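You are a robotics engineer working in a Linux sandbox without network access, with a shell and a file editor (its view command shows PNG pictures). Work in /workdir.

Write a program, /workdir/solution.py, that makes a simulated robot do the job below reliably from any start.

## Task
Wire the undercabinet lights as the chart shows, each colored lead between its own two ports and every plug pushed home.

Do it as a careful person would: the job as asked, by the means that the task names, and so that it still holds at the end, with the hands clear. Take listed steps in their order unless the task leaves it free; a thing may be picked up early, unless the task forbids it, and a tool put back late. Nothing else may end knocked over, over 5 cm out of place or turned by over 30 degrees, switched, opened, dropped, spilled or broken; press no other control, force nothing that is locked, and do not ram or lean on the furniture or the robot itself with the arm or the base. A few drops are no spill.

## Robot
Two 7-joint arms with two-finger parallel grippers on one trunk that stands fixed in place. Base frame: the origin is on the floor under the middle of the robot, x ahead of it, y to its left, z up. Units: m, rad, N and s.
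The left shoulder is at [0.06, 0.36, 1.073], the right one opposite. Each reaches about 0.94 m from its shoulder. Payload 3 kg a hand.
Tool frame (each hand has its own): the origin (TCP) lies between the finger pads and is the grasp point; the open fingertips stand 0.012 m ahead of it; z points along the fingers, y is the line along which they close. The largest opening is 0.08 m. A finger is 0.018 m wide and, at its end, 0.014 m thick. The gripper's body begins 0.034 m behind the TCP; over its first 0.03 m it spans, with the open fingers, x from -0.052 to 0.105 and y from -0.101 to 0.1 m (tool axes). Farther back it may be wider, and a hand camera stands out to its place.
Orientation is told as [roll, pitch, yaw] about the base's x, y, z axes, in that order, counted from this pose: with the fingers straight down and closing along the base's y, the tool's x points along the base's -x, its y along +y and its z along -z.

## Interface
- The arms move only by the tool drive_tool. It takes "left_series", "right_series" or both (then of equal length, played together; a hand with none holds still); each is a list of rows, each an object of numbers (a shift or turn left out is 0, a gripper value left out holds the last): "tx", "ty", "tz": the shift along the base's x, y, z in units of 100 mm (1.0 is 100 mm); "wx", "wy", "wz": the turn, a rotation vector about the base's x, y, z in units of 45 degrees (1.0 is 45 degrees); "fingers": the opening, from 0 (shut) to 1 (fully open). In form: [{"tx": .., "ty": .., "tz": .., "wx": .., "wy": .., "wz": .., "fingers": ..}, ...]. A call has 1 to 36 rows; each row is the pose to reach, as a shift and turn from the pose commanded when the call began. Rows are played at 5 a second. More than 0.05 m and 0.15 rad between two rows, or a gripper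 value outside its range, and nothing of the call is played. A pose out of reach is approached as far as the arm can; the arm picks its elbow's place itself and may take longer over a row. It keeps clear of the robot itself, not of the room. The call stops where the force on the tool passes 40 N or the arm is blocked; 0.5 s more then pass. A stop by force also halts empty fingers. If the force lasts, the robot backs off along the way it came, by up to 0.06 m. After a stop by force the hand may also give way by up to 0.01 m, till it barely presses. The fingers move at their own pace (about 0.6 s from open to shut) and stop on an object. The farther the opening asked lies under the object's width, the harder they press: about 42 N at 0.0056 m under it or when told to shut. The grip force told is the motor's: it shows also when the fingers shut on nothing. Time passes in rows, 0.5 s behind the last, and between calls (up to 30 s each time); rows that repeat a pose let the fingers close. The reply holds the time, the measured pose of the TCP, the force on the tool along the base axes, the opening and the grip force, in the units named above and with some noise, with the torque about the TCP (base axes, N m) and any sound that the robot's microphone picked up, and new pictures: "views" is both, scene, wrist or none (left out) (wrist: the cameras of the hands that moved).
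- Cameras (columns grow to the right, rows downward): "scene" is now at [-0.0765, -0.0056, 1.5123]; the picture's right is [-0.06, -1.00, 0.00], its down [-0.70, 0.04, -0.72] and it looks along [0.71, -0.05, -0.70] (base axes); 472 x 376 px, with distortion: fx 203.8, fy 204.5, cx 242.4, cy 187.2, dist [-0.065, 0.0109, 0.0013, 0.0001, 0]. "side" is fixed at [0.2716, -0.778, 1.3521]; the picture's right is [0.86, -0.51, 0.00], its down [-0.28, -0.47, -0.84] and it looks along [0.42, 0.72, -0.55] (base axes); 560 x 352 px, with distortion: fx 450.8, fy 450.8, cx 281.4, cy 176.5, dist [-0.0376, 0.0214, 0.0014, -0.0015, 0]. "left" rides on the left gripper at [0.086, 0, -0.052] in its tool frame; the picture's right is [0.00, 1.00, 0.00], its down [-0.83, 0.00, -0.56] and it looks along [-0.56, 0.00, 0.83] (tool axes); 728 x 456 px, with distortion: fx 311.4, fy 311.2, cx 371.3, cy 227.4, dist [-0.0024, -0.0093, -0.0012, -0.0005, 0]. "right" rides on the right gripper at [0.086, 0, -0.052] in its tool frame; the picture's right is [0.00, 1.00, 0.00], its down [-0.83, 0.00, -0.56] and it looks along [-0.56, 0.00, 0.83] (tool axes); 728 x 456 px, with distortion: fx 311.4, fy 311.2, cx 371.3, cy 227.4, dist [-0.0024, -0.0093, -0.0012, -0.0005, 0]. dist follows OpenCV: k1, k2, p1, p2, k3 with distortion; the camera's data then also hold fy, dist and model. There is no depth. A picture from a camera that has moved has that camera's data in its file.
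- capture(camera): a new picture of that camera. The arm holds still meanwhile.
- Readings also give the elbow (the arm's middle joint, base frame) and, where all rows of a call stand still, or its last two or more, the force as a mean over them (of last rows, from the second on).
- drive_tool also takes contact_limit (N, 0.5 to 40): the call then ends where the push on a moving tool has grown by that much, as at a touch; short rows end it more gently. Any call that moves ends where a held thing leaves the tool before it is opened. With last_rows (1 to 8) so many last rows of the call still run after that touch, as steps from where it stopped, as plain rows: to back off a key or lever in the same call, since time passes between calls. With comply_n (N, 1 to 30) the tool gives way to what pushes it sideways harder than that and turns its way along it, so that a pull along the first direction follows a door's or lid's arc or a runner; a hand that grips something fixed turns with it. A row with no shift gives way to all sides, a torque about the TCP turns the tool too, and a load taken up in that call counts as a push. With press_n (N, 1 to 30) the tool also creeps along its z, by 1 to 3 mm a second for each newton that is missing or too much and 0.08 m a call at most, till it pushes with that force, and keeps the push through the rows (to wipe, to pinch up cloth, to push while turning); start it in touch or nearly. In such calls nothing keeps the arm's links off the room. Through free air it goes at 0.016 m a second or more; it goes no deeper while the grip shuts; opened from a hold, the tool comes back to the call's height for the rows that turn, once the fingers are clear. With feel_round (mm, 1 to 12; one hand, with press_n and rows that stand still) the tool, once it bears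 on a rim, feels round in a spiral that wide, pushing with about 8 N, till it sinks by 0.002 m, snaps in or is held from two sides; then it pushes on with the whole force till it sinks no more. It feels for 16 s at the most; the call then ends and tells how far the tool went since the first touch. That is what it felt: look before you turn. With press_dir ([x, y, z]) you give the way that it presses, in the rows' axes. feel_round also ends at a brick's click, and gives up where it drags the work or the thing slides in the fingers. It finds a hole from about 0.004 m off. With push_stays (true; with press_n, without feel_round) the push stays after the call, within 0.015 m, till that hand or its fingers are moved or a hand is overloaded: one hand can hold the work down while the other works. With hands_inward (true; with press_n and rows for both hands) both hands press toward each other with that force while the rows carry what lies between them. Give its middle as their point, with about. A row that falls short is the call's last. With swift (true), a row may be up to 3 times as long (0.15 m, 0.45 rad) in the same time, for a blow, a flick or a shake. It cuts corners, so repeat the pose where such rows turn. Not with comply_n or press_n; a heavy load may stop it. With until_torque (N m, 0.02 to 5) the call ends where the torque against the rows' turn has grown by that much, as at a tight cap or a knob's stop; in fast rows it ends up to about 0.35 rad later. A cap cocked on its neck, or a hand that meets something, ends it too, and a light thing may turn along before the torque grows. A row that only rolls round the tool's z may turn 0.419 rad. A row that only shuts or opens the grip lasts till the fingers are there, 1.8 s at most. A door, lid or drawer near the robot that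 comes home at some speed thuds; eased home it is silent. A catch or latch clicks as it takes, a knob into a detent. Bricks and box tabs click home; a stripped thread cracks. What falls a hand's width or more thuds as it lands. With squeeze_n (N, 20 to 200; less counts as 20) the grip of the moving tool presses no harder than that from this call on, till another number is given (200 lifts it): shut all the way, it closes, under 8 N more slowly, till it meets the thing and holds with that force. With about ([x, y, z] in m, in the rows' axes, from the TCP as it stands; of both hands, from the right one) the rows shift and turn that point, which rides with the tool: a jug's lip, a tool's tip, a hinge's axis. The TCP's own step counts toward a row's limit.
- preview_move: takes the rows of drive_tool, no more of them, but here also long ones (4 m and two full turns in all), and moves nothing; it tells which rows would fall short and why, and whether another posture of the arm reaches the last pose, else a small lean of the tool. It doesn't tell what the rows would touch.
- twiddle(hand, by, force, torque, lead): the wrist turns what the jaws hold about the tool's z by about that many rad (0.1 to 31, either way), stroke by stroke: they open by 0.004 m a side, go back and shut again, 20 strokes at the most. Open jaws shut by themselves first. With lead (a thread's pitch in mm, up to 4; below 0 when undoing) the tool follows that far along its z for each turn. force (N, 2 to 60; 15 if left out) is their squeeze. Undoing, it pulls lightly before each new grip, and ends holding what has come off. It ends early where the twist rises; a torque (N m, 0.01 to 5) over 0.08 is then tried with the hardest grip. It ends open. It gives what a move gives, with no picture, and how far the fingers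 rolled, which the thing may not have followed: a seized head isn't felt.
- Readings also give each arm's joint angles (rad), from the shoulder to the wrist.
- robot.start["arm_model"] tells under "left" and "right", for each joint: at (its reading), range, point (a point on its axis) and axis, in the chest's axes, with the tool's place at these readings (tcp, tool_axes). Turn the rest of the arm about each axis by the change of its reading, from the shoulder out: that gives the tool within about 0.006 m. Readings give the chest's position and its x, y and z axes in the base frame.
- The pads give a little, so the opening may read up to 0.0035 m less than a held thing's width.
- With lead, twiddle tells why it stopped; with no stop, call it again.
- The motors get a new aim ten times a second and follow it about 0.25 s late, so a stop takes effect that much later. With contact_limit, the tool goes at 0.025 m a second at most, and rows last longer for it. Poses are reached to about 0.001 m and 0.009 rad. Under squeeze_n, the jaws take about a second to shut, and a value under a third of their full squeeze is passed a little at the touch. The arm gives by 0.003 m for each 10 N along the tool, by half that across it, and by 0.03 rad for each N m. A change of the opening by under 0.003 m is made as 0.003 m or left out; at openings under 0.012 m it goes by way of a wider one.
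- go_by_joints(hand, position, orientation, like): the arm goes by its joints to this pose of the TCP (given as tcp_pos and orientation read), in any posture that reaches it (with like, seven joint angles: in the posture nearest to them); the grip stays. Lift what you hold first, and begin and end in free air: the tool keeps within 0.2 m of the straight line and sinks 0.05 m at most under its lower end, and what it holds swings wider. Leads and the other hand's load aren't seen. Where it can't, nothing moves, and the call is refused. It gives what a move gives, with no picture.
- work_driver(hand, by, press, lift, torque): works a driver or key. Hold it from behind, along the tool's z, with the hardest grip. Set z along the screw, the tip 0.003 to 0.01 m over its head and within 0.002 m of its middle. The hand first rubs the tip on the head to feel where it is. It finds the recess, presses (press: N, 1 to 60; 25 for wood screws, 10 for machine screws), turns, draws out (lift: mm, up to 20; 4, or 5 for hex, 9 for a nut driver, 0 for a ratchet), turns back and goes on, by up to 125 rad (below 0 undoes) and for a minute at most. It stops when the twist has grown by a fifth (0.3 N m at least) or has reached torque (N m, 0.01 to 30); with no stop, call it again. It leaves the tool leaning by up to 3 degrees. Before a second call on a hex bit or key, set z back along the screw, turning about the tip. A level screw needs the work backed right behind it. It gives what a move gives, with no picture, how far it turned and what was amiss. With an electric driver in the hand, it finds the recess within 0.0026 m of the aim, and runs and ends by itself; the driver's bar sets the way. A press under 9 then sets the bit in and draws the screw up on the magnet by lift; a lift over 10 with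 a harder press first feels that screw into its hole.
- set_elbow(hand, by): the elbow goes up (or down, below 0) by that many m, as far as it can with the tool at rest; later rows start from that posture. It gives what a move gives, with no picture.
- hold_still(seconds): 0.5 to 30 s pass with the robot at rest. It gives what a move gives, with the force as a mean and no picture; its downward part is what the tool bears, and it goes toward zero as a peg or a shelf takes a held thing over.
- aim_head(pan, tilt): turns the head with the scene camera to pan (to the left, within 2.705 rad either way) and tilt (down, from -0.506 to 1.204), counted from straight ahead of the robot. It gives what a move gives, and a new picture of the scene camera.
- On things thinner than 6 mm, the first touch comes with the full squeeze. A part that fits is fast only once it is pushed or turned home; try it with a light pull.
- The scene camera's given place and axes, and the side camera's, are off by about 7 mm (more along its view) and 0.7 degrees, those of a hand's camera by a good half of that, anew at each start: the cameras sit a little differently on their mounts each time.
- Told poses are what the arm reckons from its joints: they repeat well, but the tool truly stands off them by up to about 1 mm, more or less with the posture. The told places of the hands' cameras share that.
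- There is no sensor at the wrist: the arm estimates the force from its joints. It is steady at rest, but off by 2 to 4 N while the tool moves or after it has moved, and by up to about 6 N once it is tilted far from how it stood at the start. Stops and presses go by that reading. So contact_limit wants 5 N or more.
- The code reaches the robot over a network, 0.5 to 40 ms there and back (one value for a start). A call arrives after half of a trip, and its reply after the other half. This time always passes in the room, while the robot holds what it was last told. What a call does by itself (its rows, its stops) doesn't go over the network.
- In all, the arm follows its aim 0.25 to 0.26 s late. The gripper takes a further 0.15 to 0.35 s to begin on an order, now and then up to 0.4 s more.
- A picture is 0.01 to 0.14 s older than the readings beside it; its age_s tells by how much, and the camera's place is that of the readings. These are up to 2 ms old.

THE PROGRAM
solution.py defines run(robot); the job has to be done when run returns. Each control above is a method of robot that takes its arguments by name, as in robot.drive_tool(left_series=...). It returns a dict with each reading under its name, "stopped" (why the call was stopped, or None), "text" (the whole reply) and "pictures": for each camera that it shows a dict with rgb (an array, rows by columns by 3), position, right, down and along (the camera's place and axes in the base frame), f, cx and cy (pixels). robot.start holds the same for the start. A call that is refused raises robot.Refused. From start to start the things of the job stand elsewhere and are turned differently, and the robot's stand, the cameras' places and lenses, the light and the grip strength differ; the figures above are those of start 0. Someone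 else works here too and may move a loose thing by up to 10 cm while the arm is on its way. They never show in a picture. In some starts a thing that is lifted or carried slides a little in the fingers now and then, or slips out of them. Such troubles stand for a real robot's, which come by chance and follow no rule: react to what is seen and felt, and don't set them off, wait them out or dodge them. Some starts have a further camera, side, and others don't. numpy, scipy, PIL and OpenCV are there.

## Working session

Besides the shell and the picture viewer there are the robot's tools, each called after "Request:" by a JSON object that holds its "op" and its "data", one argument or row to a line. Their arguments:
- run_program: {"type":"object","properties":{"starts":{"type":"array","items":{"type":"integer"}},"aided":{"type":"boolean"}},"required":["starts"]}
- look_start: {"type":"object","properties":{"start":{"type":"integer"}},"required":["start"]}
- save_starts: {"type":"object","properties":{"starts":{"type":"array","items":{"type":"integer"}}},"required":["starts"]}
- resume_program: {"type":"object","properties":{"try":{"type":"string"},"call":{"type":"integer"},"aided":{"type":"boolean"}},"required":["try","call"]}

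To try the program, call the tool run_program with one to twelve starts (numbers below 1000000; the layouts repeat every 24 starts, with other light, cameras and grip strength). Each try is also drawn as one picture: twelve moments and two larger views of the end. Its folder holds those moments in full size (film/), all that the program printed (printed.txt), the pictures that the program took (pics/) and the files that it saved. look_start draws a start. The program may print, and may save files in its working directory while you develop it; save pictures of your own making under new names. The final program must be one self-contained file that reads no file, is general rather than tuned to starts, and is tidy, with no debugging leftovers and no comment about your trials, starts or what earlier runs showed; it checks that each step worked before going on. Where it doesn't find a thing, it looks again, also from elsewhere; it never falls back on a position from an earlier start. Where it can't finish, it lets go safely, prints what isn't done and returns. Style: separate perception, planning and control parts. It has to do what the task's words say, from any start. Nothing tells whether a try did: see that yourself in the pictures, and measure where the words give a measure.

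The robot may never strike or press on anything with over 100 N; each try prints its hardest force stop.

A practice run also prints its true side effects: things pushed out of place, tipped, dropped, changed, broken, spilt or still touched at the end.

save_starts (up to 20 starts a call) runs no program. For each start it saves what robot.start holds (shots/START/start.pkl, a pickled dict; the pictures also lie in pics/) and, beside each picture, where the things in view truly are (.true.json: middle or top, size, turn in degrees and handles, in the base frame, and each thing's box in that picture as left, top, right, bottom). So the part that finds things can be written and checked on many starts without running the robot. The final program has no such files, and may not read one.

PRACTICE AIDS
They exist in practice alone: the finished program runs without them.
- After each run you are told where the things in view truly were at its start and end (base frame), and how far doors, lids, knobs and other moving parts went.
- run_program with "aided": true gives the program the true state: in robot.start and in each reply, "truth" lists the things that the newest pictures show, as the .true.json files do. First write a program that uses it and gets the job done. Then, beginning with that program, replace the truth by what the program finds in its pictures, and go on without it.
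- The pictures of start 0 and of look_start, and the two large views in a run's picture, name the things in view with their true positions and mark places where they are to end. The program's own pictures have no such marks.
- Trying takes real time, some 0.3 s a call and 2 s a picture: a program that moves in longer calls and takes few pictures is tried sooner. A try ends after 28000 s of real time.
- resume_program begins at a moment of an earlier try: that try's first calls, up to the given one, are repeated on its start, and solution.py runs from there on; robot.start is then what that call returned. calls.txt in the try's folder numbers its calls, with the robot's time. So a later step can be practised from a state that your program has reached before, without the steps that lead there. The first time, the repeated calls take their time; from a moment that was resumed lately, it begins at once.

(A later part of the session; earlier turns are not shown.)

View /workdir/v/a.png

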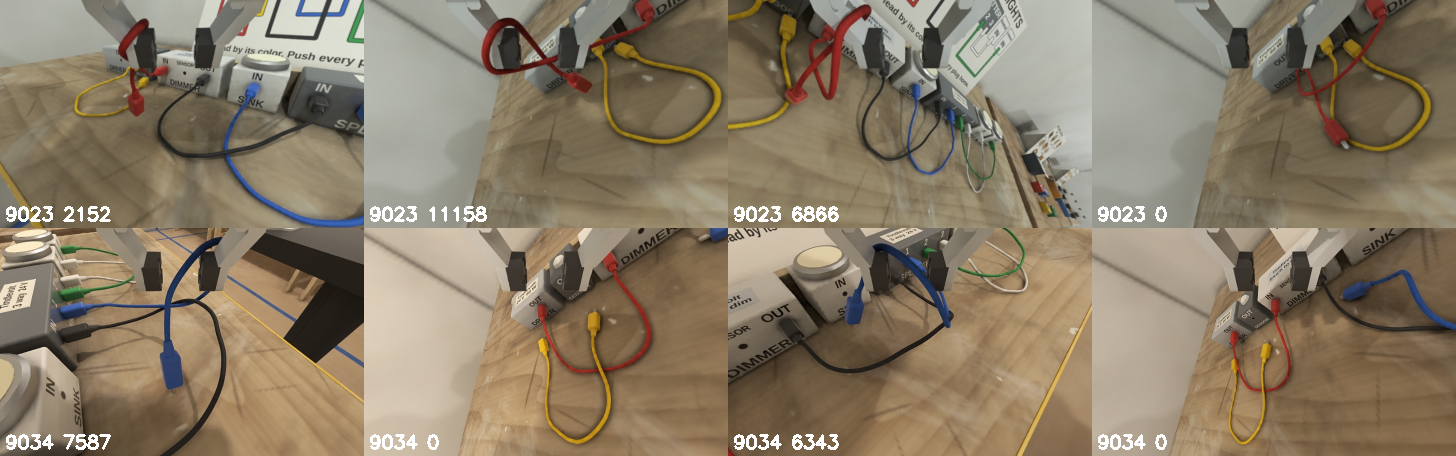

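Request:
{"op": "run_program", "data": {
  "starts": [10008,10009,10010,10011,10012,10013,10014,10015,10016,10017,10018,10019]
}}

```text
start 10008: the program ran to its end; ended at 525 s after 238 calls; force stops 1, the hardest at 40 N; side effects: none; picture: runs/057_start10008/film.png
truly, at the start (base frame, m): yellow lead middle [0.532, 0.249, 0.74]; yellow plug middle [0.628, 0.227, 0.747], turned -119.0 degrees; yellow plug middle [0.601, 0.179, 0.747], turned -119.0 degrees; red lead middle [0.562, 0.1, 0.742]; red plug middle [0.658, 0.126, 0.747], turned -91.0 degrees; red plug middle [0.657, 0.07, 0.747], turned -91.0 degrees; blue lead middle [0.663, -0.023, 0.743]; blue plug middle [0.752, 0.021, 0.747], turned -80.0 degrees; blue plug middle [0.762, -0.034, 0.747], turned -80.0 degrees; black lead middle [0.659, -0.168, 0.743]; black plug middle [0.743, -0.116, 0.747], turned -74.0 degrees; black plug middle [0.758, -0.17, 0.747], turned -74.0 degrees; white lead middle [0.688, -0.334, 0.743]; white plug middle [0.75, -0.252, 0.747], turned -58.0 degrees; white plug middle [0.779, -0.299, 0.747], turned -58.0 degrees; green lead middle [0.534, -0.31, 0.741]
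truly, at the end (base frame, m): yellow lead middle [0.693, 0.099, 0.759]; yellow plug middle [0.786, 0.155, 0.775], turned -90.0 degrees; yellow plug middle [0.786, 0.045, 0.775], turned -90.0 degrees; red lead middle [0.694, 0.158, 0.756]; red plug middle [0.786, 0.225, 0.775], turned -90.0 degrees; red plug middle [0.786, 0.09, 0.775], turned -90.0 degrees; blue lead middle [0.693, -0.138, 0.757]; blue plug middle [0.786, -0.078, 0.775], turned -90.0 degrees; blue plug middle [0.786, -0.199, 0.775], turned -90.0 degrees; black lead middle [0.695, -0.079, 0.758]; black plug middle [0.786, 0.0, 0.775], turned -90.0 degrees; black plug middle [0.786, -0.154, 0.775], turned -90.0 degrees; white lead middle [0.691, -0.335, 0.757]; white plug middle [0.786, -0.289, 0.775], turned -90.0 degrees; white plug middle [0.786, -0.364, 0.775], turned -90.0 degrees; green lead middle [0.726, -0.349, 0.769]
All plugs are home.

start 10009: the program ran to its end; ended at 509 s after 236 calls; force stops 1, the hardest at 42 N; side effects: none; picture: runs/057_start10009/film.png
truly, at the start (base frame, m): yellow lead middle [0.644, 0.245, 0.743]; yellow plug middle [0.74, 0.22, 0.747], turned -121.0 degrees; yellow plug middle [0.711, 0.172, 0.747], turned -121.0 degrees; red lead middle [0.631, 0.096, 0.743]; red plug middle [0.725, 0.128, 0.747], turned -88.0 degrees; red plug middle [0.727, 0.072, 0.747], turned -88.0 degrees; blue lead middle [0.656, -0.032, 0.744]; blue plug middle [0.757, 0.002, 0.747], turned -87.0 degrees; blue plug middle [0.745, -0.052, 0.747], turned -82.0 degrees; black lead middle [0.641, -0.118, 0.745]; black plug middle [0.734, -0.104, 0.747], turned -100.0 degrees; black plug middle [0.736, -0.155, 0.747], turned -96.0 degrees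; white lead middle [0.609, -0.256, 0.743]; white plug middle [0.704, -0.228, 0.747], turned -89.0 degrees; white plug middle [0.705, -0.284, 0.747], turned -90.0 degrees; green lead middle [0.621, -0.377, 0.743]
truly, at the end (base frame, m): yellow lead middle [0.693, 0.102, 0.757]; yellow plug middle [0.786, 0.155, 0.775], turned -90.0 degrees; yellow plug middle [0.786, 0.045, 0.775], turned -90.0 degrees; red lead middle [0.694, 0.152, 0.758]; red plug middle [0.786, 0.225, 0.775], turned -90.0 degrees; red plug middle [0.786, 0.09, 0.775], turned -90.0 degrees; blue lead middle [0.693, -0.138, 0.758]; blue plug middle [0.786, -0.078, 0.775], turned -90.0 degrees; blue plug middle [0.786, -0.199, 0.775], turned -90.0 degrees; black lead middle [0.696, -0.08, 0.757]; black plug middle [0.786, 0.0, 0.775], turned -90.0 degrees; black plug middle [0.786, -0.154, 0.775], turned -90.0 degrees; white lead middle [0.692, -0.326, 0.756]; white plug middle [0.785, -0.289, 0.775], turned -90.0 degrees; white plug middle [0.786, -0.364, 0.775], turned -90.0 degrees; green lead middle [0.703, -0.349, 0.761]
All plugs are home.

start 10010: the program ran to its end; ended at 583 s after 274 calls; force stops 1, the hardest at 46 N; side effects: none; picture: runs/057_start10010/film.png
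truly, at the start (base frame, m): yellow lead middle [0.606, 0.381, 0.743]; yellow plug middle [0.703, 0.395, 0.747], turned -98.0 degrees; yellow plug middle [0.695, 0.339, 0.747], turned -98.0 degrees; red lead middle [0.65, 0.297, 0.743]; red plug middle [0.753, 0.286, 0.747], turned -126.0 degrees; red plug middle [0.721, 0.241, 0.747], turned -126.0 degrees; blue lead middle [0.55, 0.104, 0.742]; blue plug middle [0.646, 0.131, 0.747], turned -91.0 degrees; blue plug middle [0.645, 0.075, 0.747], turned -91.0 degrees; black lead middle [0.624, -0.024, 0.743]; black plug middle [0.707, 0.03, 0.747], turned -73.0 degrees; black plug middle [0.723, -0.024, 0.747], turned -73.0 degrees; white lead middle [0.585, -0.122, 0.743]; white plug middle [0.679, -0.091, 0.747], turned -89.0 degrees; white plug middle [0.681, -0.147, 0.747], turned -89.0 degrees; green lead middle [0.575, -0.28, 0.743]
truly, at the end (base frame, m): yellow lead middle [0.694, 0.251, 0.756]; yellow plug middle [0.786, 0.305, 0.775], turned -90.0 degrees; yellow plug middle [0.786, 0.195, 0.775], turned -90.0 degrees; red lead middle [0.696, 0.293, 0.757]; red plug middle [0.786, 0.375, 0.775], turned -90.0 degrees; red plug middle [0.786, 0.24, 0.775], turned -90.0 degrees; blue lead middle [0.693, 0.012, 0.757]; blue plug middle [0.786, 0.072, 0.775], turned -90.0 degrees; blue plug middle [0.786, -0.049, 0.775], turned -90.0 degrees; black lead middle [0.695, 0.071, 0.758]; black plug middle [0.786, 0.15, 0.775], turned -90.0 degrees; black plug middle [0.786, -0.004, 0.775], turned -90.0 degrees; white lead middle [0.692, -0.175, 0.757]; white plug middle [0.786, -0.139, 0.775], turned -90.0 degrees; white plug middle [0.786, -0.214, 0.775], turned -90.0 degrees; green lead middle [0.704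, -0.2, 0.76]
All plugs are home. On the way: the plug is harder to take than it seemed (1).

start 10011: the program ran to its end; ended at 872 s after 438 calls; force stops 4, the hardest at 52 N; side effects: none; picture: runs/057_start10011/film.png
truly, at the start (base frame, m): yellow lead middle [0.637, 0.163, 0.743]; yellow plug middle [0.716, 0.222, 0.747], turned -69.0 degrees; yellow plug middle [0.736, 0.17, 0.747], turned -69.0 degrees; red lead middle [0.651, 0.084, 0.744]; red plug middle [0.747, 0.055, 0.747], turned -123.0 degrees; red plug middle [0.715, 0.009, 0.747], turned -123.0 degrees; blue lead middle [0.584, -0.116, 0.743]; blue plug middle [0.673, -0.062, 0.747], turned -70.0 degrees; blue plug middle [0.682, -0.13, 0.747], turned -82.0 degrees; black lead middle [0.659, -0.186, 0.743]; black plug middle [0.753, -0.155, 0.747], turned -90.0 degrees; black plug middle [0.755, -0.211, 0.747], turned -88.0 degrees; white lead middle [0.662, -0.311, 0.743]; white plug middle [0.747, -0.26, 0.747], turned -75.0 degrees; white plug middle [0.761, -0.314, 0.747], turned -75.0 degrees; green lead middle [0.663, -0.5, 0.743]
truly, at the end (base frame, m): yellow lead middle [0.699, 0.059, 0.766]; yellow plug middle [0.786, 0.105, 0.775], turned -90.0 degrees; yellow plug middle [0.785, -0.005, 0.775], turned 14.0 degrees; red lead middle [0.697, 0.089, 0.761]; red plug middle [0.786, 0.174, 0.775], turned -89.0 degrees; red plug middle [0.786, 0.04, 0.775], turned -90.0 degrees; blue lead middle [0.693, -0.178, 0.759]; blue plug middle [0.786, -0.128, 0.775], turned -90.0 degrees; blue plug middle [0.786, -0.249, 0.775], turned -90.0 degrees; black lead middle [0.706, -0.154, 0.763]; black plug middle [0.786, -0.05, 0.775], turned -90.0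 degrees; black plug middle [0.786, -0.204, 0.775], turned -90.0 degrees; white lead middle [0.692, -0.376, 0.757]; white plug middle [0.786, -0.339, 0.775], turned -90.0 degrees; white plug middle [0.786, -0.414, 0.775], turned -90.0 degrees; green lead middle [0.703, -0.398, 0.762]
All plugs are home. On the way: the fingers do not hold the plug (1), something kept the fingers from coming down (2), the hand did not get over the plug (19), the plug is harder to take than it seemed (1), a lead hung on a finger (1).

start 10012: the program ran to its end; ended at 519 s after 245 calls; force stops 0; side effects: none; picture: runs/057_start10012/film.png
truly, at the start (base frame, m): yellow lead middle [0.601, 0.26, 0.743]; yellow plug middle [0.698, 0.276, 0.747], turned -97.0 degrees; yellow plug middle [0.692, 0.221, 0.747], turned -97.0 degrees; red lead middle [0.648, 0.094, 0.743]; red plug middle [0.716, 0.166, 0.747], turned -60.0 degrees; red plug middle [0.744, 0.118, 0.747], turned -60.0 degrees; blue lead middle [0.558, -0.001, 0.742]; blue plug middle [0.651, 0.031, 0.747], turned -87.0 degrees; blue plug middle [0.654, -0.025, 0.747], turned -87.0 degrees; black lead middle [0.669, -0.061, 0.743]; black plug middle [0.756, 0.0, 0.747], turned -96.0 degrees; black plug middle [0.749, -0.056, 0.747], turned -96.0 degrees; white lead middle [0.634, -0.244, 0.744]; white plug middle [0.736, -0.245, 0.747], turned -106.0 degrees; white plug middle [0.715, -0.3, 0.749], turned -107.0 degrees; green lead middle [0.661, -0.323, 0.743]
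truly, at the end (base frame, m): yellow lead middle [0.693, 0.152, 0.757]; yellow plug middle [0.786, 0.205, 0.775], turned -90.0 degrees; yellow plug middle [0.786, 0.095, 0.775], turned -90.0 degrees; red lead middle [0.694, 0.203, 0.758]; red plug middle [0.786, 0.275, 0.775], turned -90.0 degrees; red plug middle [0.786, 0.14, 0.775], turned -90.0 degrees; blue lead middle [0.693, -0.091, 0.758]; blue plug middle [0.786, -0.028, 0.775], turned -90.0 degrees; blue plug middle [0.786, -0.148, 0.775], turned -90.0 degrees; black lead middle [0.703, -0.05, 0.758]; black plug middle [0.786, 0.05, 0.775], turned -90.0 degrees; black plug middle [0.786, -0.103, 0.775], turned -90.0 degrees; white lead middle [0.692, -0.278, 0.757]; white plug middle [0.786, -0.239, 0.775], turned -90.0 degrees; white plug middle [0.786, -0.314, 0.775], turned -90.0 degrees; green lead middle [0.703, -0.299, 0.763]
All plugs are home.

start 10013: the program ran to its end; ended at 590 s after 275 calls; force stops 0; side effects: none; picture: runs/057_start10013/film.png
truly, at the start (base frame, m): yellow lead middle [0.55, 0.417, 0.742]; yellow plug middle [0.648, 0.404, 0.747], turned -113.0 degrees; yellow plug middle [0.626, 0.353, 0.747], turned -113.0 degrees; red lead middle [0.6, 0.262, 0.743]; red plug middle [0.692, 0.296, 0.747], turned -85.0 degrees; red plug middle [0.697, 0.241, 0.747], turned -88.0 degrees; blue lead middle [0.639, 0.168, 0.743]; blue plug middle [0.736, 0.145, 0.747], turned -120.0 degrees; blue plug middle [0.708, 0.097, 0.747], turned -120.0 degrees; black lead middle [0.633, -0.04, 0.743]; black plug middle [0.724, 0.001, 0.747], turned -82.0 degrees; black plug middle [0.732, -0.054, 0.747], turned -82.0 degrees; white lead middle [0.628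, -0.206, 0.744]; white plug middle [0.71, -0.147, 0.747], turned -73.0 degrees; white plug middle [0.725, -0.201, 0.748], turned -69.0 degrees; green lead middle [0.65, -0.295, 0.745]
truly, at the end (base frame, m): yellow lead middle [0.692, 0.25, 0.759]; yellow plug middle [0.786, 0.305, 0.775], turned -90.0 degrees; yellow plug middle [0.785, 0.195, 0.775], turned -91.0 degrees; red lead middle [0.694, 0.307, 0.756]; red plug middle [0.786, 0.375, 0.775], turned -90.0 degrees; red plug middle [0.786, 0.24, 0.775], turned -90.0 degrees; blue lead middle [0.694, 0.024, 0.758]; blue plug middle [0.786, 0.072, 0.774], turned -90.0 degrees; blue plug middle [0.786, -0.049, 0.775], turned -91.0 degrees; black lead middle [0.703, 0.049, 0.761]; black plug middle [0.786, 0.149, 0.775], turned -89.0 degrees; black plug middle [0.785, -0.004, 0.774], turned -90.0 degrees; white lead middle [0.709, -0.144, 0.758]; white plug middle [0.786, -0.139, 0.775], turned -90.0 degrees; white plug middle [0.786, -0.214, 0.775], turned -91.0 degrees; green lead middle [0.728, -0.19, 0.768]
All plugs are home.

start 10014: the program ran to its end; ended at 534 s after 239 calls; force stops 2, the hardest at 46 N; side effects: none; picture: runs/057_start10014/film.png
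truly, at the start (base frame, m): yellow lead middle [0.584, 0.238, 0.743]; yellow plug middle [0.681, 0.216, 0.747], turned -119.0 degrees; yellow plug middle [0.653, 0.167, 0.747], turned -119.0 degrees; red lead middle [0.578, 0.046, 0.743]; red plug middle [0.672, 0.079, 0.747], turned -87.0 degrees; red plug middle [0.675, 0.023, 0.747], turned -87.0 degrees; blue lead middle [0.641, -0.076, 0.743]; blue plug middle [0.736, -0.047, 0.747], turned -89.0 degrees; blue plug middle [0.737, -0.103, 0.747], turned -89.0 degrees; black lead middle [0.669, -0.199, 0.743]; black plug middle [0.743, -0.145, 0.747], turned -58.0 degrees; black plug middle [0.772, -0.193, 0.747], turned -58.0 degrees; white lead middle [0.613, -0.276, 0.743]; white plug middle [0.708, -0.245, 0.747], turned -88.0 degrees; white plug middle [0.709, -0.301, 0.747], turned -88.0 degrees; green lead middle [0.606, -0.424, 0.743]
truly, at the end (base frame, m): yellow lead middle [0.699, 0.131, 0.758]; yellow plug middle [0.785, 0.155, 0.775], turned -91.0 degrees; yellow plug middle [0.785, 0.046, 0.775], turned -93.0 degrees; red lead middle [0.694, 0.15, 0.759]; red plug middle [0.786, 0.225, 0.775], turned -90.0 degrees; red plug middle [0.786, 0.09, 0.775], turned -90.0 degrees; blue lead middle [0.695, -0.121, 0.758]; blue plug middle [0.786, -0.078, 0.775], turned -90.0 degrees; blue plug middle [0.786, -0.198, 0.775], turned -90.0 degrees; black lead middle [0.699, -0.092, 0.763]; black plug middle [0.786, 0.0, 0.775], turned -89.0 degrees; black plug middle [0.786, -0.154, 0.775], turned -89.0 degrees; white lead middle [0.692, -0.326, 0.757]; white plug middle [0.786, -0.289, 0.775], turned -90.0 degrees; white plug middle [0.786, -0.364, 0.775], turned -90.0 degrees; green lead middle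 [0.703, -0.348, 0.764]
All plugs are home. On the way: the lead is caught (1).

start 10015: the program ran to its end; ended at 562 s after 258 calls; force stops 0; side effects: none; picture: runs/057_start10015/film.png
truly, at the start (base frame, m): yellow lead middle [0.639, 0.238, 0.743]; yellow plug middle [0.735, 0.217, 0.747], turned -119.0 degrees; yellow plug middle [0.708, 0.168, 0.747], turned -119.0 degrees; red lead middle [0.594, 0.055, 0.743]; red plug middle [0.691, 0.079, 0.747], turned -92.0 degrees; red plug middle [0.688, 0.023, 0.747], turned -92.0 degrees; blue lead middle [0.599, -0.151, 0.743]; blue plug middle [0.677, -0.09, 0.747], turned -68.0 degrees; blue plug middle [0.698, -0.142, 0.747], turned -68.0 degrees; black lead middle [0.668, -0.238, 0.743]; black plug middle [0.756, -0.191, 0.747], turned -78.0 degrees; black plug middle [0.767, -0.246, 0.747], turned -78.0 degrees; white lead middle [0.598, -0.261, 0.744]; white plug middle [0.692, -0.295, 0.747], turned -125.0 degrees; white plug middle [0.658, -0.339, 0.747], turned -127.0 degrees; green lead middle [0.617, -0.409, 0.743]
truly, at the end (base frame, m): yellow lead middle [0.693, 0.05, 0.758]; yellow plug middle [0.786, 0.105, 0.775], turned -90.0 degrees; yellow plug middle [0.786, -0.005, 0.775], turned -90.0 degrees; red lead middle [0.694, 0.107, 0.757]; red plug middle [0.786, 0.175, 0.775], turned -90.0 degrees; red plug middle [0.786, 0.04, 0.775], turned -90.0 degrees; blue lead middle [0.699, -0.166, 0.758]; blue plug middle [0.786, -0.128, 0.775], turned -90.0 degrees; blue plug middle [0.786, -0.249, 0.775], turned -90.0 degrees; black lead middle [0.697, -0.141, 0.758]; black plug middle [0.786, -0.05, 0.775], turned -90.0 degrees; black plug middle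 [0.786, -0.204, 0.775], turned -90.0 degrees; white lead middle [0.692, -0.378, 0.758]; white plug middle [0.786, -0.339, 0.775], turned -90.0 degrees; white plug middle [0.786, -0.414, 0.775], turned -90.0 degrees; green lead middle [0.705, -0.399, 0.757]
All plugs are home.

start 10016: the program ran to its end; ended at 565 s after 263 calls; force stops 0; side effects: none; picture: runs/057_start10016/film.png
truly, at the start (base frame, m): yellow lead middle [0.594, 0.275, 0.743]; yellow plug middle [0.692, 0.277, 0.747], turned -105.0 degrees; yellow plug middle [0.678, 0.223, 0.747], turned -105.0 degrees; red lead middle [0.597, 0.068, 0.743]; red plug middle [0.664, 0.142, 0.747], turned -59.0 degrees; red plug middle [0.693, 0.093, 0.747], turned -58.0 degrees; blue lead middle [0.555, 0.008, 0.744]; blue plug middle [0.65, 0.03, 0.747], turned -97.0 degrees; blue plug middle [0.65, -0.029, 0.747], turned -93.0 degrees; black lead middle [0.595, -0.157, 0.743]; black plug middle [0.679, -0.102, 0.747], turned -73.0 degrees; black plug middle [0.694, -0.156, 0.748], turned -75.0 degrees; white lead middle [0.628, -0.212, 0.744]; white plug middle [0.728, -0.222, 0.747], turned -109.0 degrees; white plug middle [0.706, -0.272, 0.747], turned -112.0 degrees; green lead middle [0.645, -0.384, 0.743]
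truly, at the end (base frame, m): yellow lead middle [0.694, 0.164, 0.759]; yellow plug middle [0.786, 0.205, 0.775], turned -90.0 degrees; yellow plug middle [0.786, 0.095, 0.775], turned -91.0 degrees; red lead middle [0.7, 0.185, 0.759]; red plug middle [0.786, 0.274, 0.775], turned -89.0 degrees; red plug middle [0.786, 0.14, 0.775], turned -90.0 degrees; blue lead middle [0.695, -0.07, 0.758]; blue plug middle [0.786, -0.028, 0.775], turned -90.0 degrees; blue plug middle [0.785, -0.148, 0.775], turned -93.0 degrees; black lead middle [0.696, -0.028, 0.758]; black plug middle [0.786, 0.05, 0.775], turned -90.0 degrees; black plug middle [0.786, -0.104, 0.775], turned -90.0 degrees; white lead middle [0.694, -0.264, 0.756]; white plug middle [0.785, -0.238, 0.775], turned -92.0 degrees; white plug middle [0.785, -0.314, 0.774], turned -91.0 degrees; green lead middle [0.703, -0.298, 0.762]
All plugs are home. On the way: the lead is caught (1).

start 10017: the program ran to its end; ended at 1626 s after 713 calls; force stops 1, the hardest at 47 N; side effects: none; picture: runs/057_start10017/film.png
truly, at the start (base frame, m): yellow lead middle [0.661, 0.277, 0.743]; yellow plug middle [0.757, 0.298, 0.747], turned -94.0 degrees; yellow plug middle [0.753, 0.242, 0.747], turned -94.0 degrees; red lead middle [0.551, 0.007, 0.742]; red plug middle [0.648, 0.029, 0.747], turned -94.0 degrees; red plug middle [0.645, -0.028, 0.748], turned -95.0 degrees; blue lead middle [0.641, -0.029, 0.744]; blue plug middle [0.744, 0.001, 0.747], turned -112.0 degrees; blue plug middle [0.723, -0.05, 0.747], turned -112.0 degrees; black lead middle [0.63, -0.219, 0.743]; black plug middle [0.72, -0.175, 0.747], turned -82.0 degrees; black plug middle [0.728, -0.231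, 0.747], turned -80.0 degrees; white lead middle [0.625, -0.289, 0.744]; white plug middle [0.718, -0.267, 0.747], turned -95.0 degrees; white plug middle [0.723, -0.323, 0.747], turned -93.0 degrees; green lead middle [0.533, -0.332, 0.741]
truly, at the end (base frame, m): yellow lead middle [0.693, 0.1, 0.757]; yellow plug middle [0.786, 0.155, 0.775], turned -90.0 degrees; yellow plug middle [0.786, 0.045, 0.775], turned -90.0 degrees; red lead middle [0.694, 0.155, 0.758]; red plug middle [0.786, 0.225, 0.775], turned -90.0 degrees; red plug middle [0.786, 0.09, 0.776], turned -90.0 degrees; blue lead middle [0.695, -0.156, 0.758]; blue plug middle [0.786, -0.078, 0.775], turned -90.0 degrees; blue plug middle [0.786, -0.199, 0.775], turned -90.0 degrees; black lead middle [0.699, -0.092, 0.762]; black plug middle [0.786, -0.001, 0.775], turned -51.0 degrees; black plug middle [0.786, -0.154, 0.775], turned -90.0 degrees; white lead middle [0.692, -0.328, 0.757]; white plug middle [0.786, -0.289, 0.775], turned -90.0 degrees; white plug middle [0.786, -0.364, 0.775], turned -90.0 degrees; green lead middle [0.731, -0.345, 0.771]
All plugs are home. On the way: the plug is harder to take than it seemed (2), the lead is caught (1), the plug did not go into its port (1), the hand did not get over the plug (1), the fingers do not hold the plug (1), something kept the fingers from coming down (14).

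start 10018: the program ran to its end; ended at 583 s after 268 calls; force stops 0; side effects: none; picture: runs/057_start10018/film.png
truly, at the start (base frame, m): yellow lead middle [0.641, 0.447, 0.743]; yellow plug middle [0.733, 0.411, 0.747], turned -128.0 degrees; yellow plug middle [0.699, 0.367, 0.747], turned -128.0 degrees; red lead middle [0.675, 0.164, 0.743]; red plug middle [0.746, 0.233, 0.747], turned -62.0 degrees; red plug middle [0.772, 0.184, 0.747], turned -62.0 degrees; blue lead middle [0.621, 0.079, 0.744]; blue plug middle [0.694, 0.151, 0.748], turned -59.0 degrees; blue plug middle [0.715, 0.099, 0.747], turned -61.0 degrees; black lead middle [0.622, 0.008, 0.745]; black plug middle [0.721, -0.008, 0.747], turned -114.0 degrees; black plug middle [0.696, -0.056, 0.747], turned -115.0 degrees; white lead middle [0.613, -0.127, 0.743]; white plug middle [0.71, -0.115, 0.747], turned -97.0 degrees; white plug middle [0.704, -0.17, 0.747], turned -102.0 degrees; green lead middle [0.572, -0.221, 0.743]
truly, at the end (base frame, m): yellow lead middle [0.694, 0.249, 0.759]; yellow plug middle [0.785, 0.305, 0.776], turned -90.0 degrees; yellow plug middle [0.786, 0.195, 0.775], turned -90.0 degrees; red lead middle [0.694, 0.306, 0.757]; red plug middle [0.786, 0.375, 0.775], turned -90.0 degrees; red plug middle [0.786, 0.24, 0.775], turned -90.0 degrees; blue lead middle [0.698, 0.03, 0.759]; blue plug middle [0.786, 0.071, 0.775], turned -89.0 degrees; blue plug middle [0.786, -0.049, 0.775], turned -90.0 degrees; black lead middle [0.698, 0.063, 0.757]; black plug middle [0.786, 0.149, 0.775], turned -89.0 degrees; black plug middle [0.786, -0.004, 0.775], turned -90.0 degrees; white lead middle [0.692, -0.174, 0.757]; white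 plug middle [0.786, -0.139, 0.775], turned -90.0 degrees; white plug middle [0.786, -0.214, 0.775], turned -90.0 degrees; green lead middle [0.703, -0.2, 0.763]
All plugs are home. On the way: something kept the fingers from coming down (1).

start 10019: the program ran to its end; ended at 511 s after 232 calls; force stops 1, the hardest at 46 N; side effects: none; picture: runs/057_start10019/film.png
truly, at the start (base frame, m): yellow lead middle [0.646, 0.23, 0.743]; yellow plug middle [0.745, 0.228, 0.747], turned -107.0 degrees; yellow plug middle [0.729, 0.174, 0.747], turned -107.0 degrees; red lead middle [0.589, 0.112, 0.743]; red plug middle [0.689, 0.11, 0.747], turned -107.0 degrees; red plug middle [0.672, 0.057, 0.747], turned -107.0 degrees; blue lead middle [0.659, -0.073, 0.743]; blue plug middle [0.743, -0.021, 0.747], turned -75.0 degrees; blue plug middle [0.758, -0.075, 0.747], turned -75.0 degrees; black lead middle [0.602, -0.16, 0.743]; black plug middle [0.702, -0.153, 0.747], turned -103.0 degrees; black plug middle [0.689, -0.208, 0.747], turned -103.0 degrees; white lead middle [0.652, -0.262, 0.743]; white plug middle [0.75, -0.247, 0.747], turned -98.0 degrees; white plug middle [0.742, -0.303, 0.747], turned -98.0 degrees; green lead middle [0.671, -0.521, 0.743]
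truly, at the end (base frame, m): yellow lead middle [0.694, 0.116, 0.758]; yellow plug middle [0.786, 0.155, 0.774], turned -90.0 degrees; yellow plug middle [0.786, 0.045, 0.775], turned -90.0 degrees; red lead middle [0.697, 0.141, 0.758]; red plug middle [0.786, 0.225, 0.775], turned -90.0 degrees; red plug middle [0.786, 0.09, 0.775], turned -90.0 degrees; blue lead middle [0.694, -0.124, 0.758]; blue plug middle [0.786, -0.078, 0.775], turned -90.0 degrees; blue plug middle [0.786, -0.198, 0.775], turned -90.0 degrees; black lead middle [0.702, -0.098, 0.761]; black plug middle [0.786, 0.0, 0.775], turned -89.0 degrees; black plug middle [0.786, -0.154, 0.775], turned -90.0 degrees; white lead middle [0.701, -0.348, 0.759]; white plug middle [0.786, -0.289, 0.775], turned -90.0 degrees; white plug middle [0.786, -0.364, 0.775], turned -90.0 degrees; green lead middle [0.703, -0.348, 0.761]
All plugs are home.
```

```bash
cd /workdir/runs; head -5 057_start10011/calls.txt | cut -c1-200; grep -n -v -E 'stopped: None|^$' 057_start10011/calls.txt | cut -c1-170 | sed -n '150,330p' | awk 'NR%1==0' | head -120
```

```text
1 1.7 s drive_tool
2 3.4 s drive_tool
3 5.1 s drive_tool
4 6.7 s drive_tool
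5 10.7 s drive_tool
150:150 328.6 s drive_tool
151:151 330.4 s drive_tool
152:152 333.1 s drive_tool
153:153 334.7 s drive_tool
154:154 337.7 s drive_tool
155:155 337.8 s capture
156:156 338.6 s drive_tool
157:157 340.6 s drive_tool
158:158 341.7 s drive_tool
159:159 353.9 s drive_tool
160:160 354.0 s capture
161:161 356.1 s drive_tool
162:162 357.4 s drive_tool
163:163 358.6 s drive_tool
164:164 362.1 s drive_tool
165:165 363.6 s drive_tool
166:166 364.9 s drive_tool
167:167 367.7 s drive_tool
168:168 369.2 s drive_tool
169:169 372.5 s drive_tool
170:170 372.6 s capture
171:171 373.4 s drive_tool
172:172 375.6 s drive_tool
173:173 376.7 s drive_tool
174:174 381.8 s drive_tool
175:175 381.8 s capture
176:176 384.1 s drive_tool
177:177 385.4 s drive_tool
178:178 386.6 s drive_tool
179:179 390.1 s drive_tool
180:180 392.2 s drive_tool
181:181 393.6 s drive_tool
182:182 396.9 s drive_tool
183:183 398.5 s drive_tool
184:184 402.4 s drive_tool
185:185 402.4 s capture
186:186 403.4 s drive_tool
187:187 405.3 s drive_tool
188:188 406.2 s drive_tool
189:189 414.4 s drive_tool
190:190 414.4 s capture
191:191 416.9 s drive_tool
192:192 418.7 s drive_tool
193:193 420.0 s drive_tool
194:194 423.6 s drive_tool
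195:195 425.3 s drive_tool
196:196 426.7 s drive_tool
197:197 428.6 s drive_tool
198:198 430.2 s drive_tool
199:199 433.2 s drive_tool
200:200 433.3 s capture
201:201 434.2 s drive_tool
202:202 436.1 s drive_tool
203:203 437.2 s drive_tool
204:204 446.0 s drive_tool
205:205 446.0 s capture
206:206 448.3 s drive_tool
207:207 450.3 s drive_tool
208:208 451.6 s drive_tool
209:209 455.2 s drive_tool
210:210 456.7 s drive_tool
211:211 458.2 s drive_tool
212:212 460.0 s drive_tool
213:213 461.4 s drive_tool
214:214 465.5 s drive_tool
215:215 465.5 s capture
216:216 467.5 s drive_tool
217:217 469.4 s drive_tool
218:218 470.6 s drive_tool
219:219 480.3 s drive_tool
220:220 481.4 s drive_tool
221:221 482.7 s drive_tool
222:222 487.4 s drive_tool
223:223 488.9 s drive_tool
224:224 490.5 s drive_tool
225:225 492.6 s drive_tool
226:226 494.2 s drive_tool
227:227 497.3 s drive_tool
228:228 499.4 s drive_tool
229:229 505.4 s drive_tool
230:230 505.4 s capture
231:231 506.5 s drive_tool
232:232 508.4 s drive_tool
233:233 509.5 s drive_tool
234:234 510.8 s drive_tool
235:235 515.7 s drive_tool
236:236 517.4 s drive_tool
237:237 519.5 s drive_tool
238:238 523.5 s drive_tool
239:239 525.0 s drive_tool
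240:240 530.8 s drive_tool
241:241 530.8 s capture
242:242 535.7 s drive_tool
243:243 536.4 s drive_tool
244:244 538.3 s drive_tool
245:245 541.1 s drive_tool
246:246 542.4 s drive_tool
247:247 544.0 s drive_tool
248:248 546.1 s drive_tool
249:249 547.2 s drive_tool
250:250 549.8 s drive_tool
251:251 550.9 s drive_tool
252:252 551.6 s drive_tool
253:253 553.3 s drive_tool
254:254 554.9 s drive_tool
255:255 556.1 s drive_tool
256:256 556.9 s drive_tool
257:257 559.2 s drive_tool
258:258 560.1 s drive_tool
259:259 560.8 s drive_tool
260:260 561.7 s drive_tool
261:261 563.2 s drive_tool
262:262 565.0 s drive_tool
263:263 565.9 s drive_tool
264:264 568.5 s drive_tool
265:265 570.0 s drive_tool
266:266 570.7 s drive_tool
267:267 573.5 s drive_tool
268:268 575.0 s drive_tool
269:269 576.3 s drive_tool
```

```bash
cd /workdir/dev; cat src/50_grasps.py
```

```text
# --------------------------------------------------------------------------------------
# Planning: where the hand can go and how it takes hold
# --------------------------------------------------------------------------------------

FINGER_HALF = 0.009  # this and the following: the hand in its tool frame
FINGERTIP = 0.012
FINGER_THICKNESS = 0.014
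HAND_BOXES = np.array([[(-0.021, -0.101, -0.2), (0.021, 0.101, -0.034)],
                       [(-0.030, -0.101, -0.2), (0.030, 0.101, -0.060)],
                       [(-0.052, -0.017, -0.2), (0.0, 0.017, -0.045)],
                       [(0.060, -0.016, -0.2), (0.090, 0.016, -0.050)]])
HAND_POINTS = np.array([(x, y, high[2]) for low, high in HAND_BOXES
                        for x in np.linspace(low[0], high[0], 4) for y in np.linspace(low[1], high[1], 7)]
                       + [(0.105, y, -0.072) for y in (-0.016, 0.016)])
SHOULDERS = {"left": np.array([0.06, 0.36, 1.073]), "right": np.array([0.06, -0.36, 1.073])}
HEADING_RANGES = {"left": np.radians([-150, 85]), "right": np.radians([-85, 150])}
WRIST_REACH = 0.70
RELEASE_OPENING = 0.024
LONG_TAIL = 0.07  # with more cord than this between them, a tethered plug no longer follows the fingers
IMPOSSIBLE = 1000.0


def spare_reach(shoulder, places, axes):
    """How much farther the arm could stretch at these tool poses."""
    along = axes[..., 2]
    offset = places - 0.207 * along - shoulder
    outward = unit(offset - (offset * along).sum(-1, keepdims=True) * along)
    return WRIST_REACH - np.linalg.norm(offset - 0.088 * outward, axis=-1)


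def reach_cost(shoulder, places, axes):
    spare = spare_reach(shoulder, places, axes)
    return np.where(spare > 0.0, 0.3 * ramp(spare, 0.04, 0.0) + 0.1 * ramp(spare, 0.3, 0.0), IMPOSSIBLE)


def finger_corners(openings):
    """The corners of the fingertips in the tool frame, for each opening."""
    signs = np.array(list(itertools.product((-1, 1), (-1, 1))))
    corners = np.empty((len(openings), 4, 3))
    corners[..., 0], corners[..., 2] = signs[:, 0] * FINGER_HALF, FINGERTIP
    corners[..., 1] = signs[:, 1] * (openings[:, None] / 2 + FINGER_THICKNESS)
    return corners


def fixture_cost(places, axes, openings):
    """The cost of the hand coming too near the devices, the bench top or its front edge."""
    body = np.einsum("nij,mj->nmi", axes, HAND_POINTS) + places[:, None]
    tips = np.einsum("nij,nmj->nmi", axes, finger_corners(openings)) + places[:, None]
    points = np.concatenate([body, tips], 1)
    room = np.maximum(-points[..., 0], points[..., 2] - DEVICE_TOP).min(1)
    room = np.minimum(room, body[..., 2].min(1) - 0.012)
    refused = (room < 0.003) | (places[:, 0] < 0.01 - BENCH_DEPTH)
    return np.where(refused, IMPOSSIBLE, 0.5 * ramp(room, 0.008, 0.003))


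def bare_places(views, shoulder):
    """Two places of the bench top, free of leads, that the hand on this shoulder can touch."""
    outward = np.sign(shoulder[1]) * np.arange(0.14, 0.4, 0.01)
    places = np.array(list(itertools.product(np.arange(0.04 - BENCH_DEPTH, -0.064, 0.01), outward, [0.0])))
    costs = share_of_leads(views, places) + 0.02 * (abs(places[:, 1]) + reach_cost(shoulder, places, FINGERS_DOWN))
    first = places[costs.argmin()]
    return first, places[(costs + (np.linalg.norm(places - first, axis=1) < 0.06)).argmin()]


def spheres_of(plug, body=True, cord=slice(None)):
    """Rows of centre, radius, and the costs of meeting the sphere with a finger or the hand's body."""
    rows = [(*centre, CORD_RADIUS, 6.0, 0.3) for centre in plug.cord[cord]]
    if body:
        cost = 12.0 if plug.port is None else 100.0
        rows += [(*plug.pose.apply((x, 0.0, 0.0)), radius, cost, cost) for x, radius in (
            (0.021, 0.003), (0.008, 0.008), (0.001, 0.008), (-0.006, 0.008), (-0.016, 0.0045), (-0.021, 0.004))]
    return np.reshape(rows, (-1, 6))


def clutter_cost(places, axes, openings, spheres, margin=0.0):
    """The cost of what the hand would land on or shut in, coming down along its fingers."""
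    near = (spheres[:, :2] > places[:, :2].min(0) - 0.13) & (spheres[:, :2] < places[:, :2].max(0) + 0.13)
    spheres = spheres[near.all(1)]
    local = (spheres[:, :3] - places[:, None]) @ axes
    radii, finger_costs, body_costs = spheres[:, 3:].T
    x, y, z = np.moveaxis(local, 2, 0)
    outer = np.reshape(openings, (-1, 1)) / 2 + FINGER_THICKNESS + 0.012 * ramp(z, -0.006, -0.026)
    room = np.maximum.reduce([abs(x) - FINGER_HALF, abs(y) - outer, z - FINGERTIP + 0.002]) - radii
    cost = (finger_costs * ramp(room, 0.005 + margin, -0.002) ** 2).max(1, initial=0.0)
    high = spheres[:, 2] > 0.015
    for start, end in HAND_BOXES:
        room = np.maximum(start - local[:, high], local[:, high] - end).max(-1) - radii[high]
        cost += (body_costs[high] * ramp(room, 0.004, -0.001) ** 2).max(1, initial=0.0)
    return cost


def hanging_loop(left, right):
    """The plan view of a springy lead between the poses of its left and right plug."""
    start, end = (pose.apply((SLEEVE_END, 0.0, 0.0))[:2] for pose in (left, right))
    s = (np.arange(40) + 0.5) / 40
    straight = left.heading + np.pi + (np.pi + right.heading - left.heading) * s
    bends = np.stack([s * (1 - s), s * (1 - s) * (1 - 2 * s)], 1)

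    def cord(shape):
        angles = straight + bends @ shape
        return start + np.cumsum(np.stack([np.cos(angles), np.sin(angles)], 1), 0) * CORD_LENGTH / len(s)

    shape = least_squares(lambda shape: np.r_[cord(shape)[-1] - end, 0.0005 * shape], np.zeros(2), max_nfev=20).x
    return np.vstack([left.p[:2], start, cord(shape), right.p[:2]])


def covering(points, places, headings, doubt):
    """From 0 to 1: how likely these points (plan view) keep the fingers off plugs that lie so."""
    x, y = np.moveaxis((points - places[..., None, :2]) @ frame(headings)[..., :2, :2], -1, 0)
    room = np.maximum(abs(x + 0.004) - 0.011, abs(y) - 0.026).min(-1, initial=1.0)
    return ramp(room, doubt, -doubt / 2)


@dataclass(frozen=True, eq=False)
class Scene:
    """What the planner knows; misses are tool poses at which taking hold has failed."""

    plugs: list
    ports: np.ndarray
    chart: list
    shoulders: dict
    misses: list

    def partners(self, plug):
        return [other for other in self.plugs if other.colour == plug.colour and other is not plug]

    def is_tethered(self, plug):
        return any(other.port is not None for other in self.partners(plug))

    def ports_for(self, colour):
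        return self.ports[np.array(self.chart) == colour]

    def spheres_around(self, plug, partner_cord=slice(None)):
        """The spheres of all the other plugs and their cords."""
        return np.vstack([np.zeros((0, 6))] + [
            spheres_of(other, cord=partner_cord if other.colour == plug.colour else slice(None))
            for other in self.plugs if other is not plug])

    def cords_to_come(self, plug):
        """The plan view of where the other unfinished leads will hang."""
        unfinished = {other.colour for other in self.plugs if other.port is None} - {plug.colour}
        loops = [hanging_loop(*map(home_pose, self.ports_for(colour))) for colour in unfinished]
        return np.vstack([np.zeros((0, 2)), *loops])

    def repetition_cost(self, places, axes):
        return sum(3.0 * (np.linalg.norm(places - miss.p, axis=1) < 0.008) * (axes[..., 1] @ miss.axes[:, 1] > 0.97)
                   for miss in self.misses)


@dataclass(frozen=True, eq=False)
class Grasp:
    """A way to take hold.

    widths are the least and most that the shut fingers may read, tail is the length of cord
    between them and the plug, and grip the plug's pose in the tool frame once they are shut.
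    """

    side: str
    tool: Pose
    opening: float
    widths: tuple
    tail: float
    grip: Pose
    cost: float

    @property
    def on_cord(self):
        return self.tail > 0.0


class Holds:
    """The many ways to close the fingers on one spot (a pose along a lead), as arrays."""

    def __init__(self, plug, spot, tail, spheres, scene, reverse=False):
        self.tail, on_cord = tail, tail > 0.0
        twists = [0, -10, 10, -20, 20, -32, 32] if plug.port is None else [0]
        twist, tilt, slack, raised = (a.ravel() for a in np.meshgrid(
            np.radians(twists), np.radians([6, 12, 18, 24]), (0.013, 0.007), [0.0] if on_cord else (0.0, 0.004)))
        heading, rise = (spot.heading + np.pi, -spot.rise) if reverse else (spot.heading, spot.rise)
        self.width = 2 * (CORD_RADIUS if on_cord else PLUG_HALF * abs(frame(heading)[:, 1] @ spot.axes[:, 1:]).sum())
        self.headings = wrap(heading + twist)
        self.axes = tool_axes(self.headings, tilt + rise)
        self.openings = self.width / np.cos(twist) + 2 * FINGER_HALF * np.tan(abs(twist)) + slack
        sag = -np.einsum("nj,nmj->nm", self.axes[:, 2], finger_corners(self.openings)).min(1)
        lowest = (max(0.0, spot.p[2] - 0.016) if on_cord
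                  else max(0.0012, spot.p[2] - 0.006 - FINGER_HALF * abs(np.sin(rise))))
        self.places = spot.p - 0.007 * self.axes[..., 2]
        self.places[:, 2] = lowest + raised + sag
        self.clutter = clutter_cost(self.places, self.axes, self.openings, spheres)
        self.costs = (0.8 * (twist / 0.5) ** 2 + 1.5 * abs(tilt - np.radians(12)) + 0.4 * (slack < 0.01)
                      + 1.5 * (raised > 0) + fixture_cost(self.places, self.axes, self.openings) + self.clutter
                      + scene.repetition_cost(self.places, self.axes))
        plug_places = spot.p + frame(twist) @ (plug.pose.p - spot.p)
        self.grip_places = np.einsum("nji,nj->ni", self.axes, plug_places - self.places)
        self.grip_axes = self.axes.transpose(0, 2, 1) @ frame(plug.pose.heading + twist, plug.pose.rise)

    def widths(self, k):
        """A plug may lie on an edge and so be held across its corners, but not together with a cord."""
        if self.tail > 0.0:
            return 0.0008, 0.0145
        return 2 * PLUG_HALF - 0.0035, self.width + 0.002 if self.clutter[k] > 3.0 else PLUG_DIAGONAL

    def best(self, side, shoulder, extra_costs):
        low, high = HEADING_RANGES[side]
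        usable = (self.headings > low) & (self.headings < high)
        costs = np.where(usable, self.costs + reach_cost(shoulder, self.places, self.axes), IMPOSSIBLE) + extra_costs
        k = costs.argmin()
        return Grasp(side, Pose(self.places[k], self.axes[k]), self.openings[k], self.widths(k), self.tail,
                     Pose(self.grip_places[k], self.grip_axes[k]), costs[k])


def body_spot(plug, along):
    return plug.pose @ Pose(np.array([along, 0.0, 0.0]), np.eye(3))


def cord_stations(plug):
    """Every other point of the plug's cord: its number, and the length of cord up to it."""
    return [(k, path_length(plug.cord[:k + 1])) for k in range(1, len(plug.cord) - 2, 2)]


def cord_spot(plug, k):
    x, y, z = unit(plug.cord[k - 1] - plug.cord[k + 1])
    return Pose(plug.cord[k], frame(np.arctan2(y, x), np.clip(np.arcsin(z), -0.2, 0.2)))


def wiring_grasp(plug, mouth, scene):
    """The best grasp with which one hand can take the plug and push it into this port."""
    spheres = np.vstack([scene.spheres_around(plug), spheres_of(plug, False, slice(12, None))])
    grasps = []
    for along, extra in ((-0.002, 0.0), (-0.005, 0.15), (-0.008, 0.7)):
        holds = Holds(plug, body_spot(plug, along), 0.0, spheres, scene)
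        axes = holds.grip_axes.transpose(0, 2, 1)
        places = home_pose(mouth).p - np.einsum("nij,nj->ni", axes, holds.grip_places)
        at_port = extra + fixture_cost(places, axes, np.full(len(places), RELEASE_OPENING))
        grasps += [holds.best(side, shoulder, at_port + reach_cost(shoulder, places + (0.01, 0.0, 0.0), axes))
                   for side, shoulder in scene.shoulders.items()]
    return min(grasps, key=lambda grasp: grasp.cost)


def moving_grasps(plug, spot, tail, spheres, scene, extra_cost):
    """Each hand's best grasp at a spot; where the lead runs along the row, either way round."""
    reversals = (False, True) if abs(spot.heading) > 1.0 else (False,)
    ways = [Holds(plug, spot, tail, spheres, scene, reverse) for reverse in reversals]
    return [holds.best(side, shoulder, extra_cost) for holds in ways for side, shoulder in scene.shoulders.items()]


def shifting_grasps(plug, scene):
    """Grasps on the plug, or on its cord where the plug goes along with the hand."""
    spheres = scene.spheres_around(plug)
    spots = [(cord_spot(plug, k), tail, 0.6 + 20 * tail) for k, tail in cord_stations(plug)
             if tail < LONG_TAIL or not scene.is_tethered(plug)]
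    if not plug.hidden:
        spots += [(body_spot(plug, along), 0.0, 20 * abs(along)) for along in (0.008, 0.001, -0.006, -0.011)]
    return [grasp for spot, tail, extra in spots for grasp in moving_grasps(plug, spot, tail, spheres, scene, extra)]


def towing_grasps(plug, scene):
    """Grasps far along a half wired lead, from which its loose plug can only trail behind."""
    if not scene.is_tethered(plug):
        return []
    ends = [plug, *scene.partners(plug)]
    others = np.vstack([spheres_of(other, cord=slice(0 if other in ends else None)) for other in scene.plugs])
    own = np.vstack([spheres_of(end, body=False) for end in ends])
    grasps = []
    for end in ends:
        for k, run in cord_stations(end):
            if run >= LONG_TAIL:
                spot, tail = cord_spot(end, k), run if end is plug else CORD_LENGTH - run
                spheres = np.vstack([others, own[np.linalg.norm(own[:, :3] - spot.p, axis=1) > 0.025]])
                grasps += moving_grasps(plug, spot, tail, spheres, scene, 6.0 * tail)
    return grasps


def unplugging_grasps(plug, scene):
    return [wiring_grasp(plug, scene.ports[plug.port], scene)]


def depth_under_cords(plug, scene):
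    """How far a plug has to be drawn back to get its nose from under the cords that cross it."""
    cords = np.vstack([other.cord[12 if other is plug else 0:] for other in scene.plugs])
    x, y, _ = plug.pose.inverse().apply(cords).T
    crossing = (abs(y) < 0.008) & (x > 0.0) & (x < PIN_TIP + 0.004)
    return (PIN_TIP + 0.007 - x[crossing]).max(initial=0.0)


def stretch_cost(places, grasp, plug, scene):
    """The cost of the hand going so far that the cord tightens against a wired partner."""
    anchors = [other.cord[0] for other in scene.partners(plug) if other.port is not None]
    stretch = sum(np.linalg.norm(places - anchor, axis=1) for anchor in anchors) / (CORD_LENGTH - grasp.tail)
    return 8.0 * ramp(stretch, 0.7, 0.88) + IMPOSSIBLE * (stretch > 0.88)


def towing_place(grasp, plug, mouth, scene):
    """Where to draw a cord so that its plug trails out into the open: the tool's pose and its cost."""
    _, y, z = grasp.tool.p
    places = np.array(list(itertools.product(np.arange(-0.215, -0.06, 0.015), y + np.arange(-0.3, 0.301, 0.02),
                                             [z + 0.015])))
    axes = np.tile(grasp.tool.axes, (len(places), 1, 1))
    trail, length = (plug.pose.p - places) * (1.0, 1.0, 0.0), grasp.tail - SLEEVE_END
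    spots = np.c_[(places + length * unit(trail))[:, :2], np.full(len(places), 2 * PLUG_HALF)]
    drawn = np.linalg.norm(trail, axis=1) - length
    costs = 20.0 * ramp(drawn, 0.06, -0.03) + 4.0 * abs(spots[:, 1] - mouth[1]) + 4.0 * ramp(spots[:, 0], -0.12, -0.04)
    costs += stretch_cost(places, grasp, plug, scene) + reach_cost(scene.shoulders[grasp.side], places, axes)
    costs += fixture_cost(places, axes, np.full(len(places), grasp.opening))

    few = np.argsort(costs)[:60]
    spheres = scene.spheres_around(plug, partner_cord=slice(14))
    costs = costs[few] + 0.5 * clutter_cost(places[few], axes[few], grasp.opening, spheres)
    costs += 0.5 * clutter_cost(spots[few], tool_axes(np.arctan2(trail[few, 1], trail[few, 0])), 0.027, spheres, 0.02)
    return Pose(places[few[costs.argmin()]], grasp.tool.axes), costs.min()


def resting_place(grasp, plug, mouth, scene):
    """Where to lay a held plug so that it is easy to wire: the tool's pose and its cost.

    A plug that comes out of its port goes next to its partner, which takes their cord off other leads.
    """
    x, y, heading = (a.ravel() for a in np.meshgrid(np.arange(-0.185, -0.06, 0.015),
                                                    plug.pose.p[1] + np.arange(-0.15, 0.151, 0.015),
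                                                    np.radians([0, -25, 25, -60, 60])))
    spots = np.stack([x, y, np.full_like(x, PLUG_HALF)], 1)
    held = grasp.tool @ grasp.grip
    turn = wrap(heading - held.heading)
    axes = frame(turn) @ grasp.tool.axes
    places = spots + frame(turn) @ (grasp.tool.p - held.p)
    places[:, 2] = grasp.tool.p[2] + 0.001 - (0.0 if grasp.on_cord else max(held.p[2] - PLUG_HALF, 0.0))
    slack = grasp.on_cord * np.linalg.norm(grasp.grip.p)
    moved = np.linalg.norm(spots - plug.pose.p, axis=1)
    goal = mouth if plug.port is None else scene.partners(plug)[0].pose.p

    costs = 2.0 * moved + 4.0 * ramp(moved, 0.02 + 0.5 * slack, 0.01) + 4.0 * abs(y - goal[1]) + 1.2 * heading ** 2
    costs += 0.3 * abs(turn) + ramp(x, -0.1, -0.06) * (1.0 + 6.0 * abs(heading)) + 0.5 * ramp(x, -0.155, -0.185)
    pull = np.linalg.norm(places - plug.pose.p, axis=1) - np.linalg.norm(grasp.tool.p - plug.pose.p)
    costs += ramp(grasp.tail, 0.04, 0.09) * (8.0 * ramp(pull, 0.06, 0.0) + 2.0 * abs(turn))
    for partner in scene.partners(plug):
        span = np.linalg.norm(spots - partner.pose.p, axis=1)
        own_side = (y - partner.pose.p[1]) * np.sign(mouth[1] - scene.ports_for(plug.colour)[:, 1].mean())
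        costs += 5.0 * ramp(span, 0.19, 0.28) + 2.0 * ramp(span, 0.07, 0.03)
        costs += 3.0 * ramp(own_side, 0.06, 0.02) + 4.0 * ramp(own_side, 0.02, -0.04)
    low, high = HEADING_RANGES[grasp.side]
    tool_heading = Pose(grasp.tool.p, grasp.tool.axes @ FINGERS_DOWN).heading + turn
    costs[(tool_heading < low) | (tool_heading > high) | (abs(turn) > 2.4)] = IMPOSSIBLE
    costs += fixture_cost(places, axes, np.full(len(places), grasp.opening))
    costs += stretch_cost(places, grasp, plug, scene) + reach_cost(scene.shoulders[grasp.side], places, axes)
    usual = tool_axes(0.0, np.radians(18))
    onward = [np.minimum(spare_reach(shoulder, spots + 0.008 * UP, usual), 0.02)
              for shoulder in scene.shoulders.values() if spare_reach(shoulder, mouth + 0.008 * UP, usual) > -0.01]
    costs += 30.0 * (0.02 - np.max(onward or [0.0], 0))

    few = np.argsort(costs)[:400]
    spheres = scene.spheres_around(plug, partner_cord=slice(14))
    costs = costs[few] + 0.5 * clutter_cost(places[few], axes[few], grasp.opening, spheres)
    costs += clutter_cost(spots[few] + (-0.003, 0.0, 0.007), tool_axes(heading[few], np.radians(12)),
                          0.027, spheres, margin=0.012 + 0.2 * slack)
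    costs += 4.0 * covering(scene.cords_to_come(plug), spots[few], heading[few], 0.02)
    best = few[costs.argmin()]
    return Pose(places[best], axes[best]), costs.min()
```

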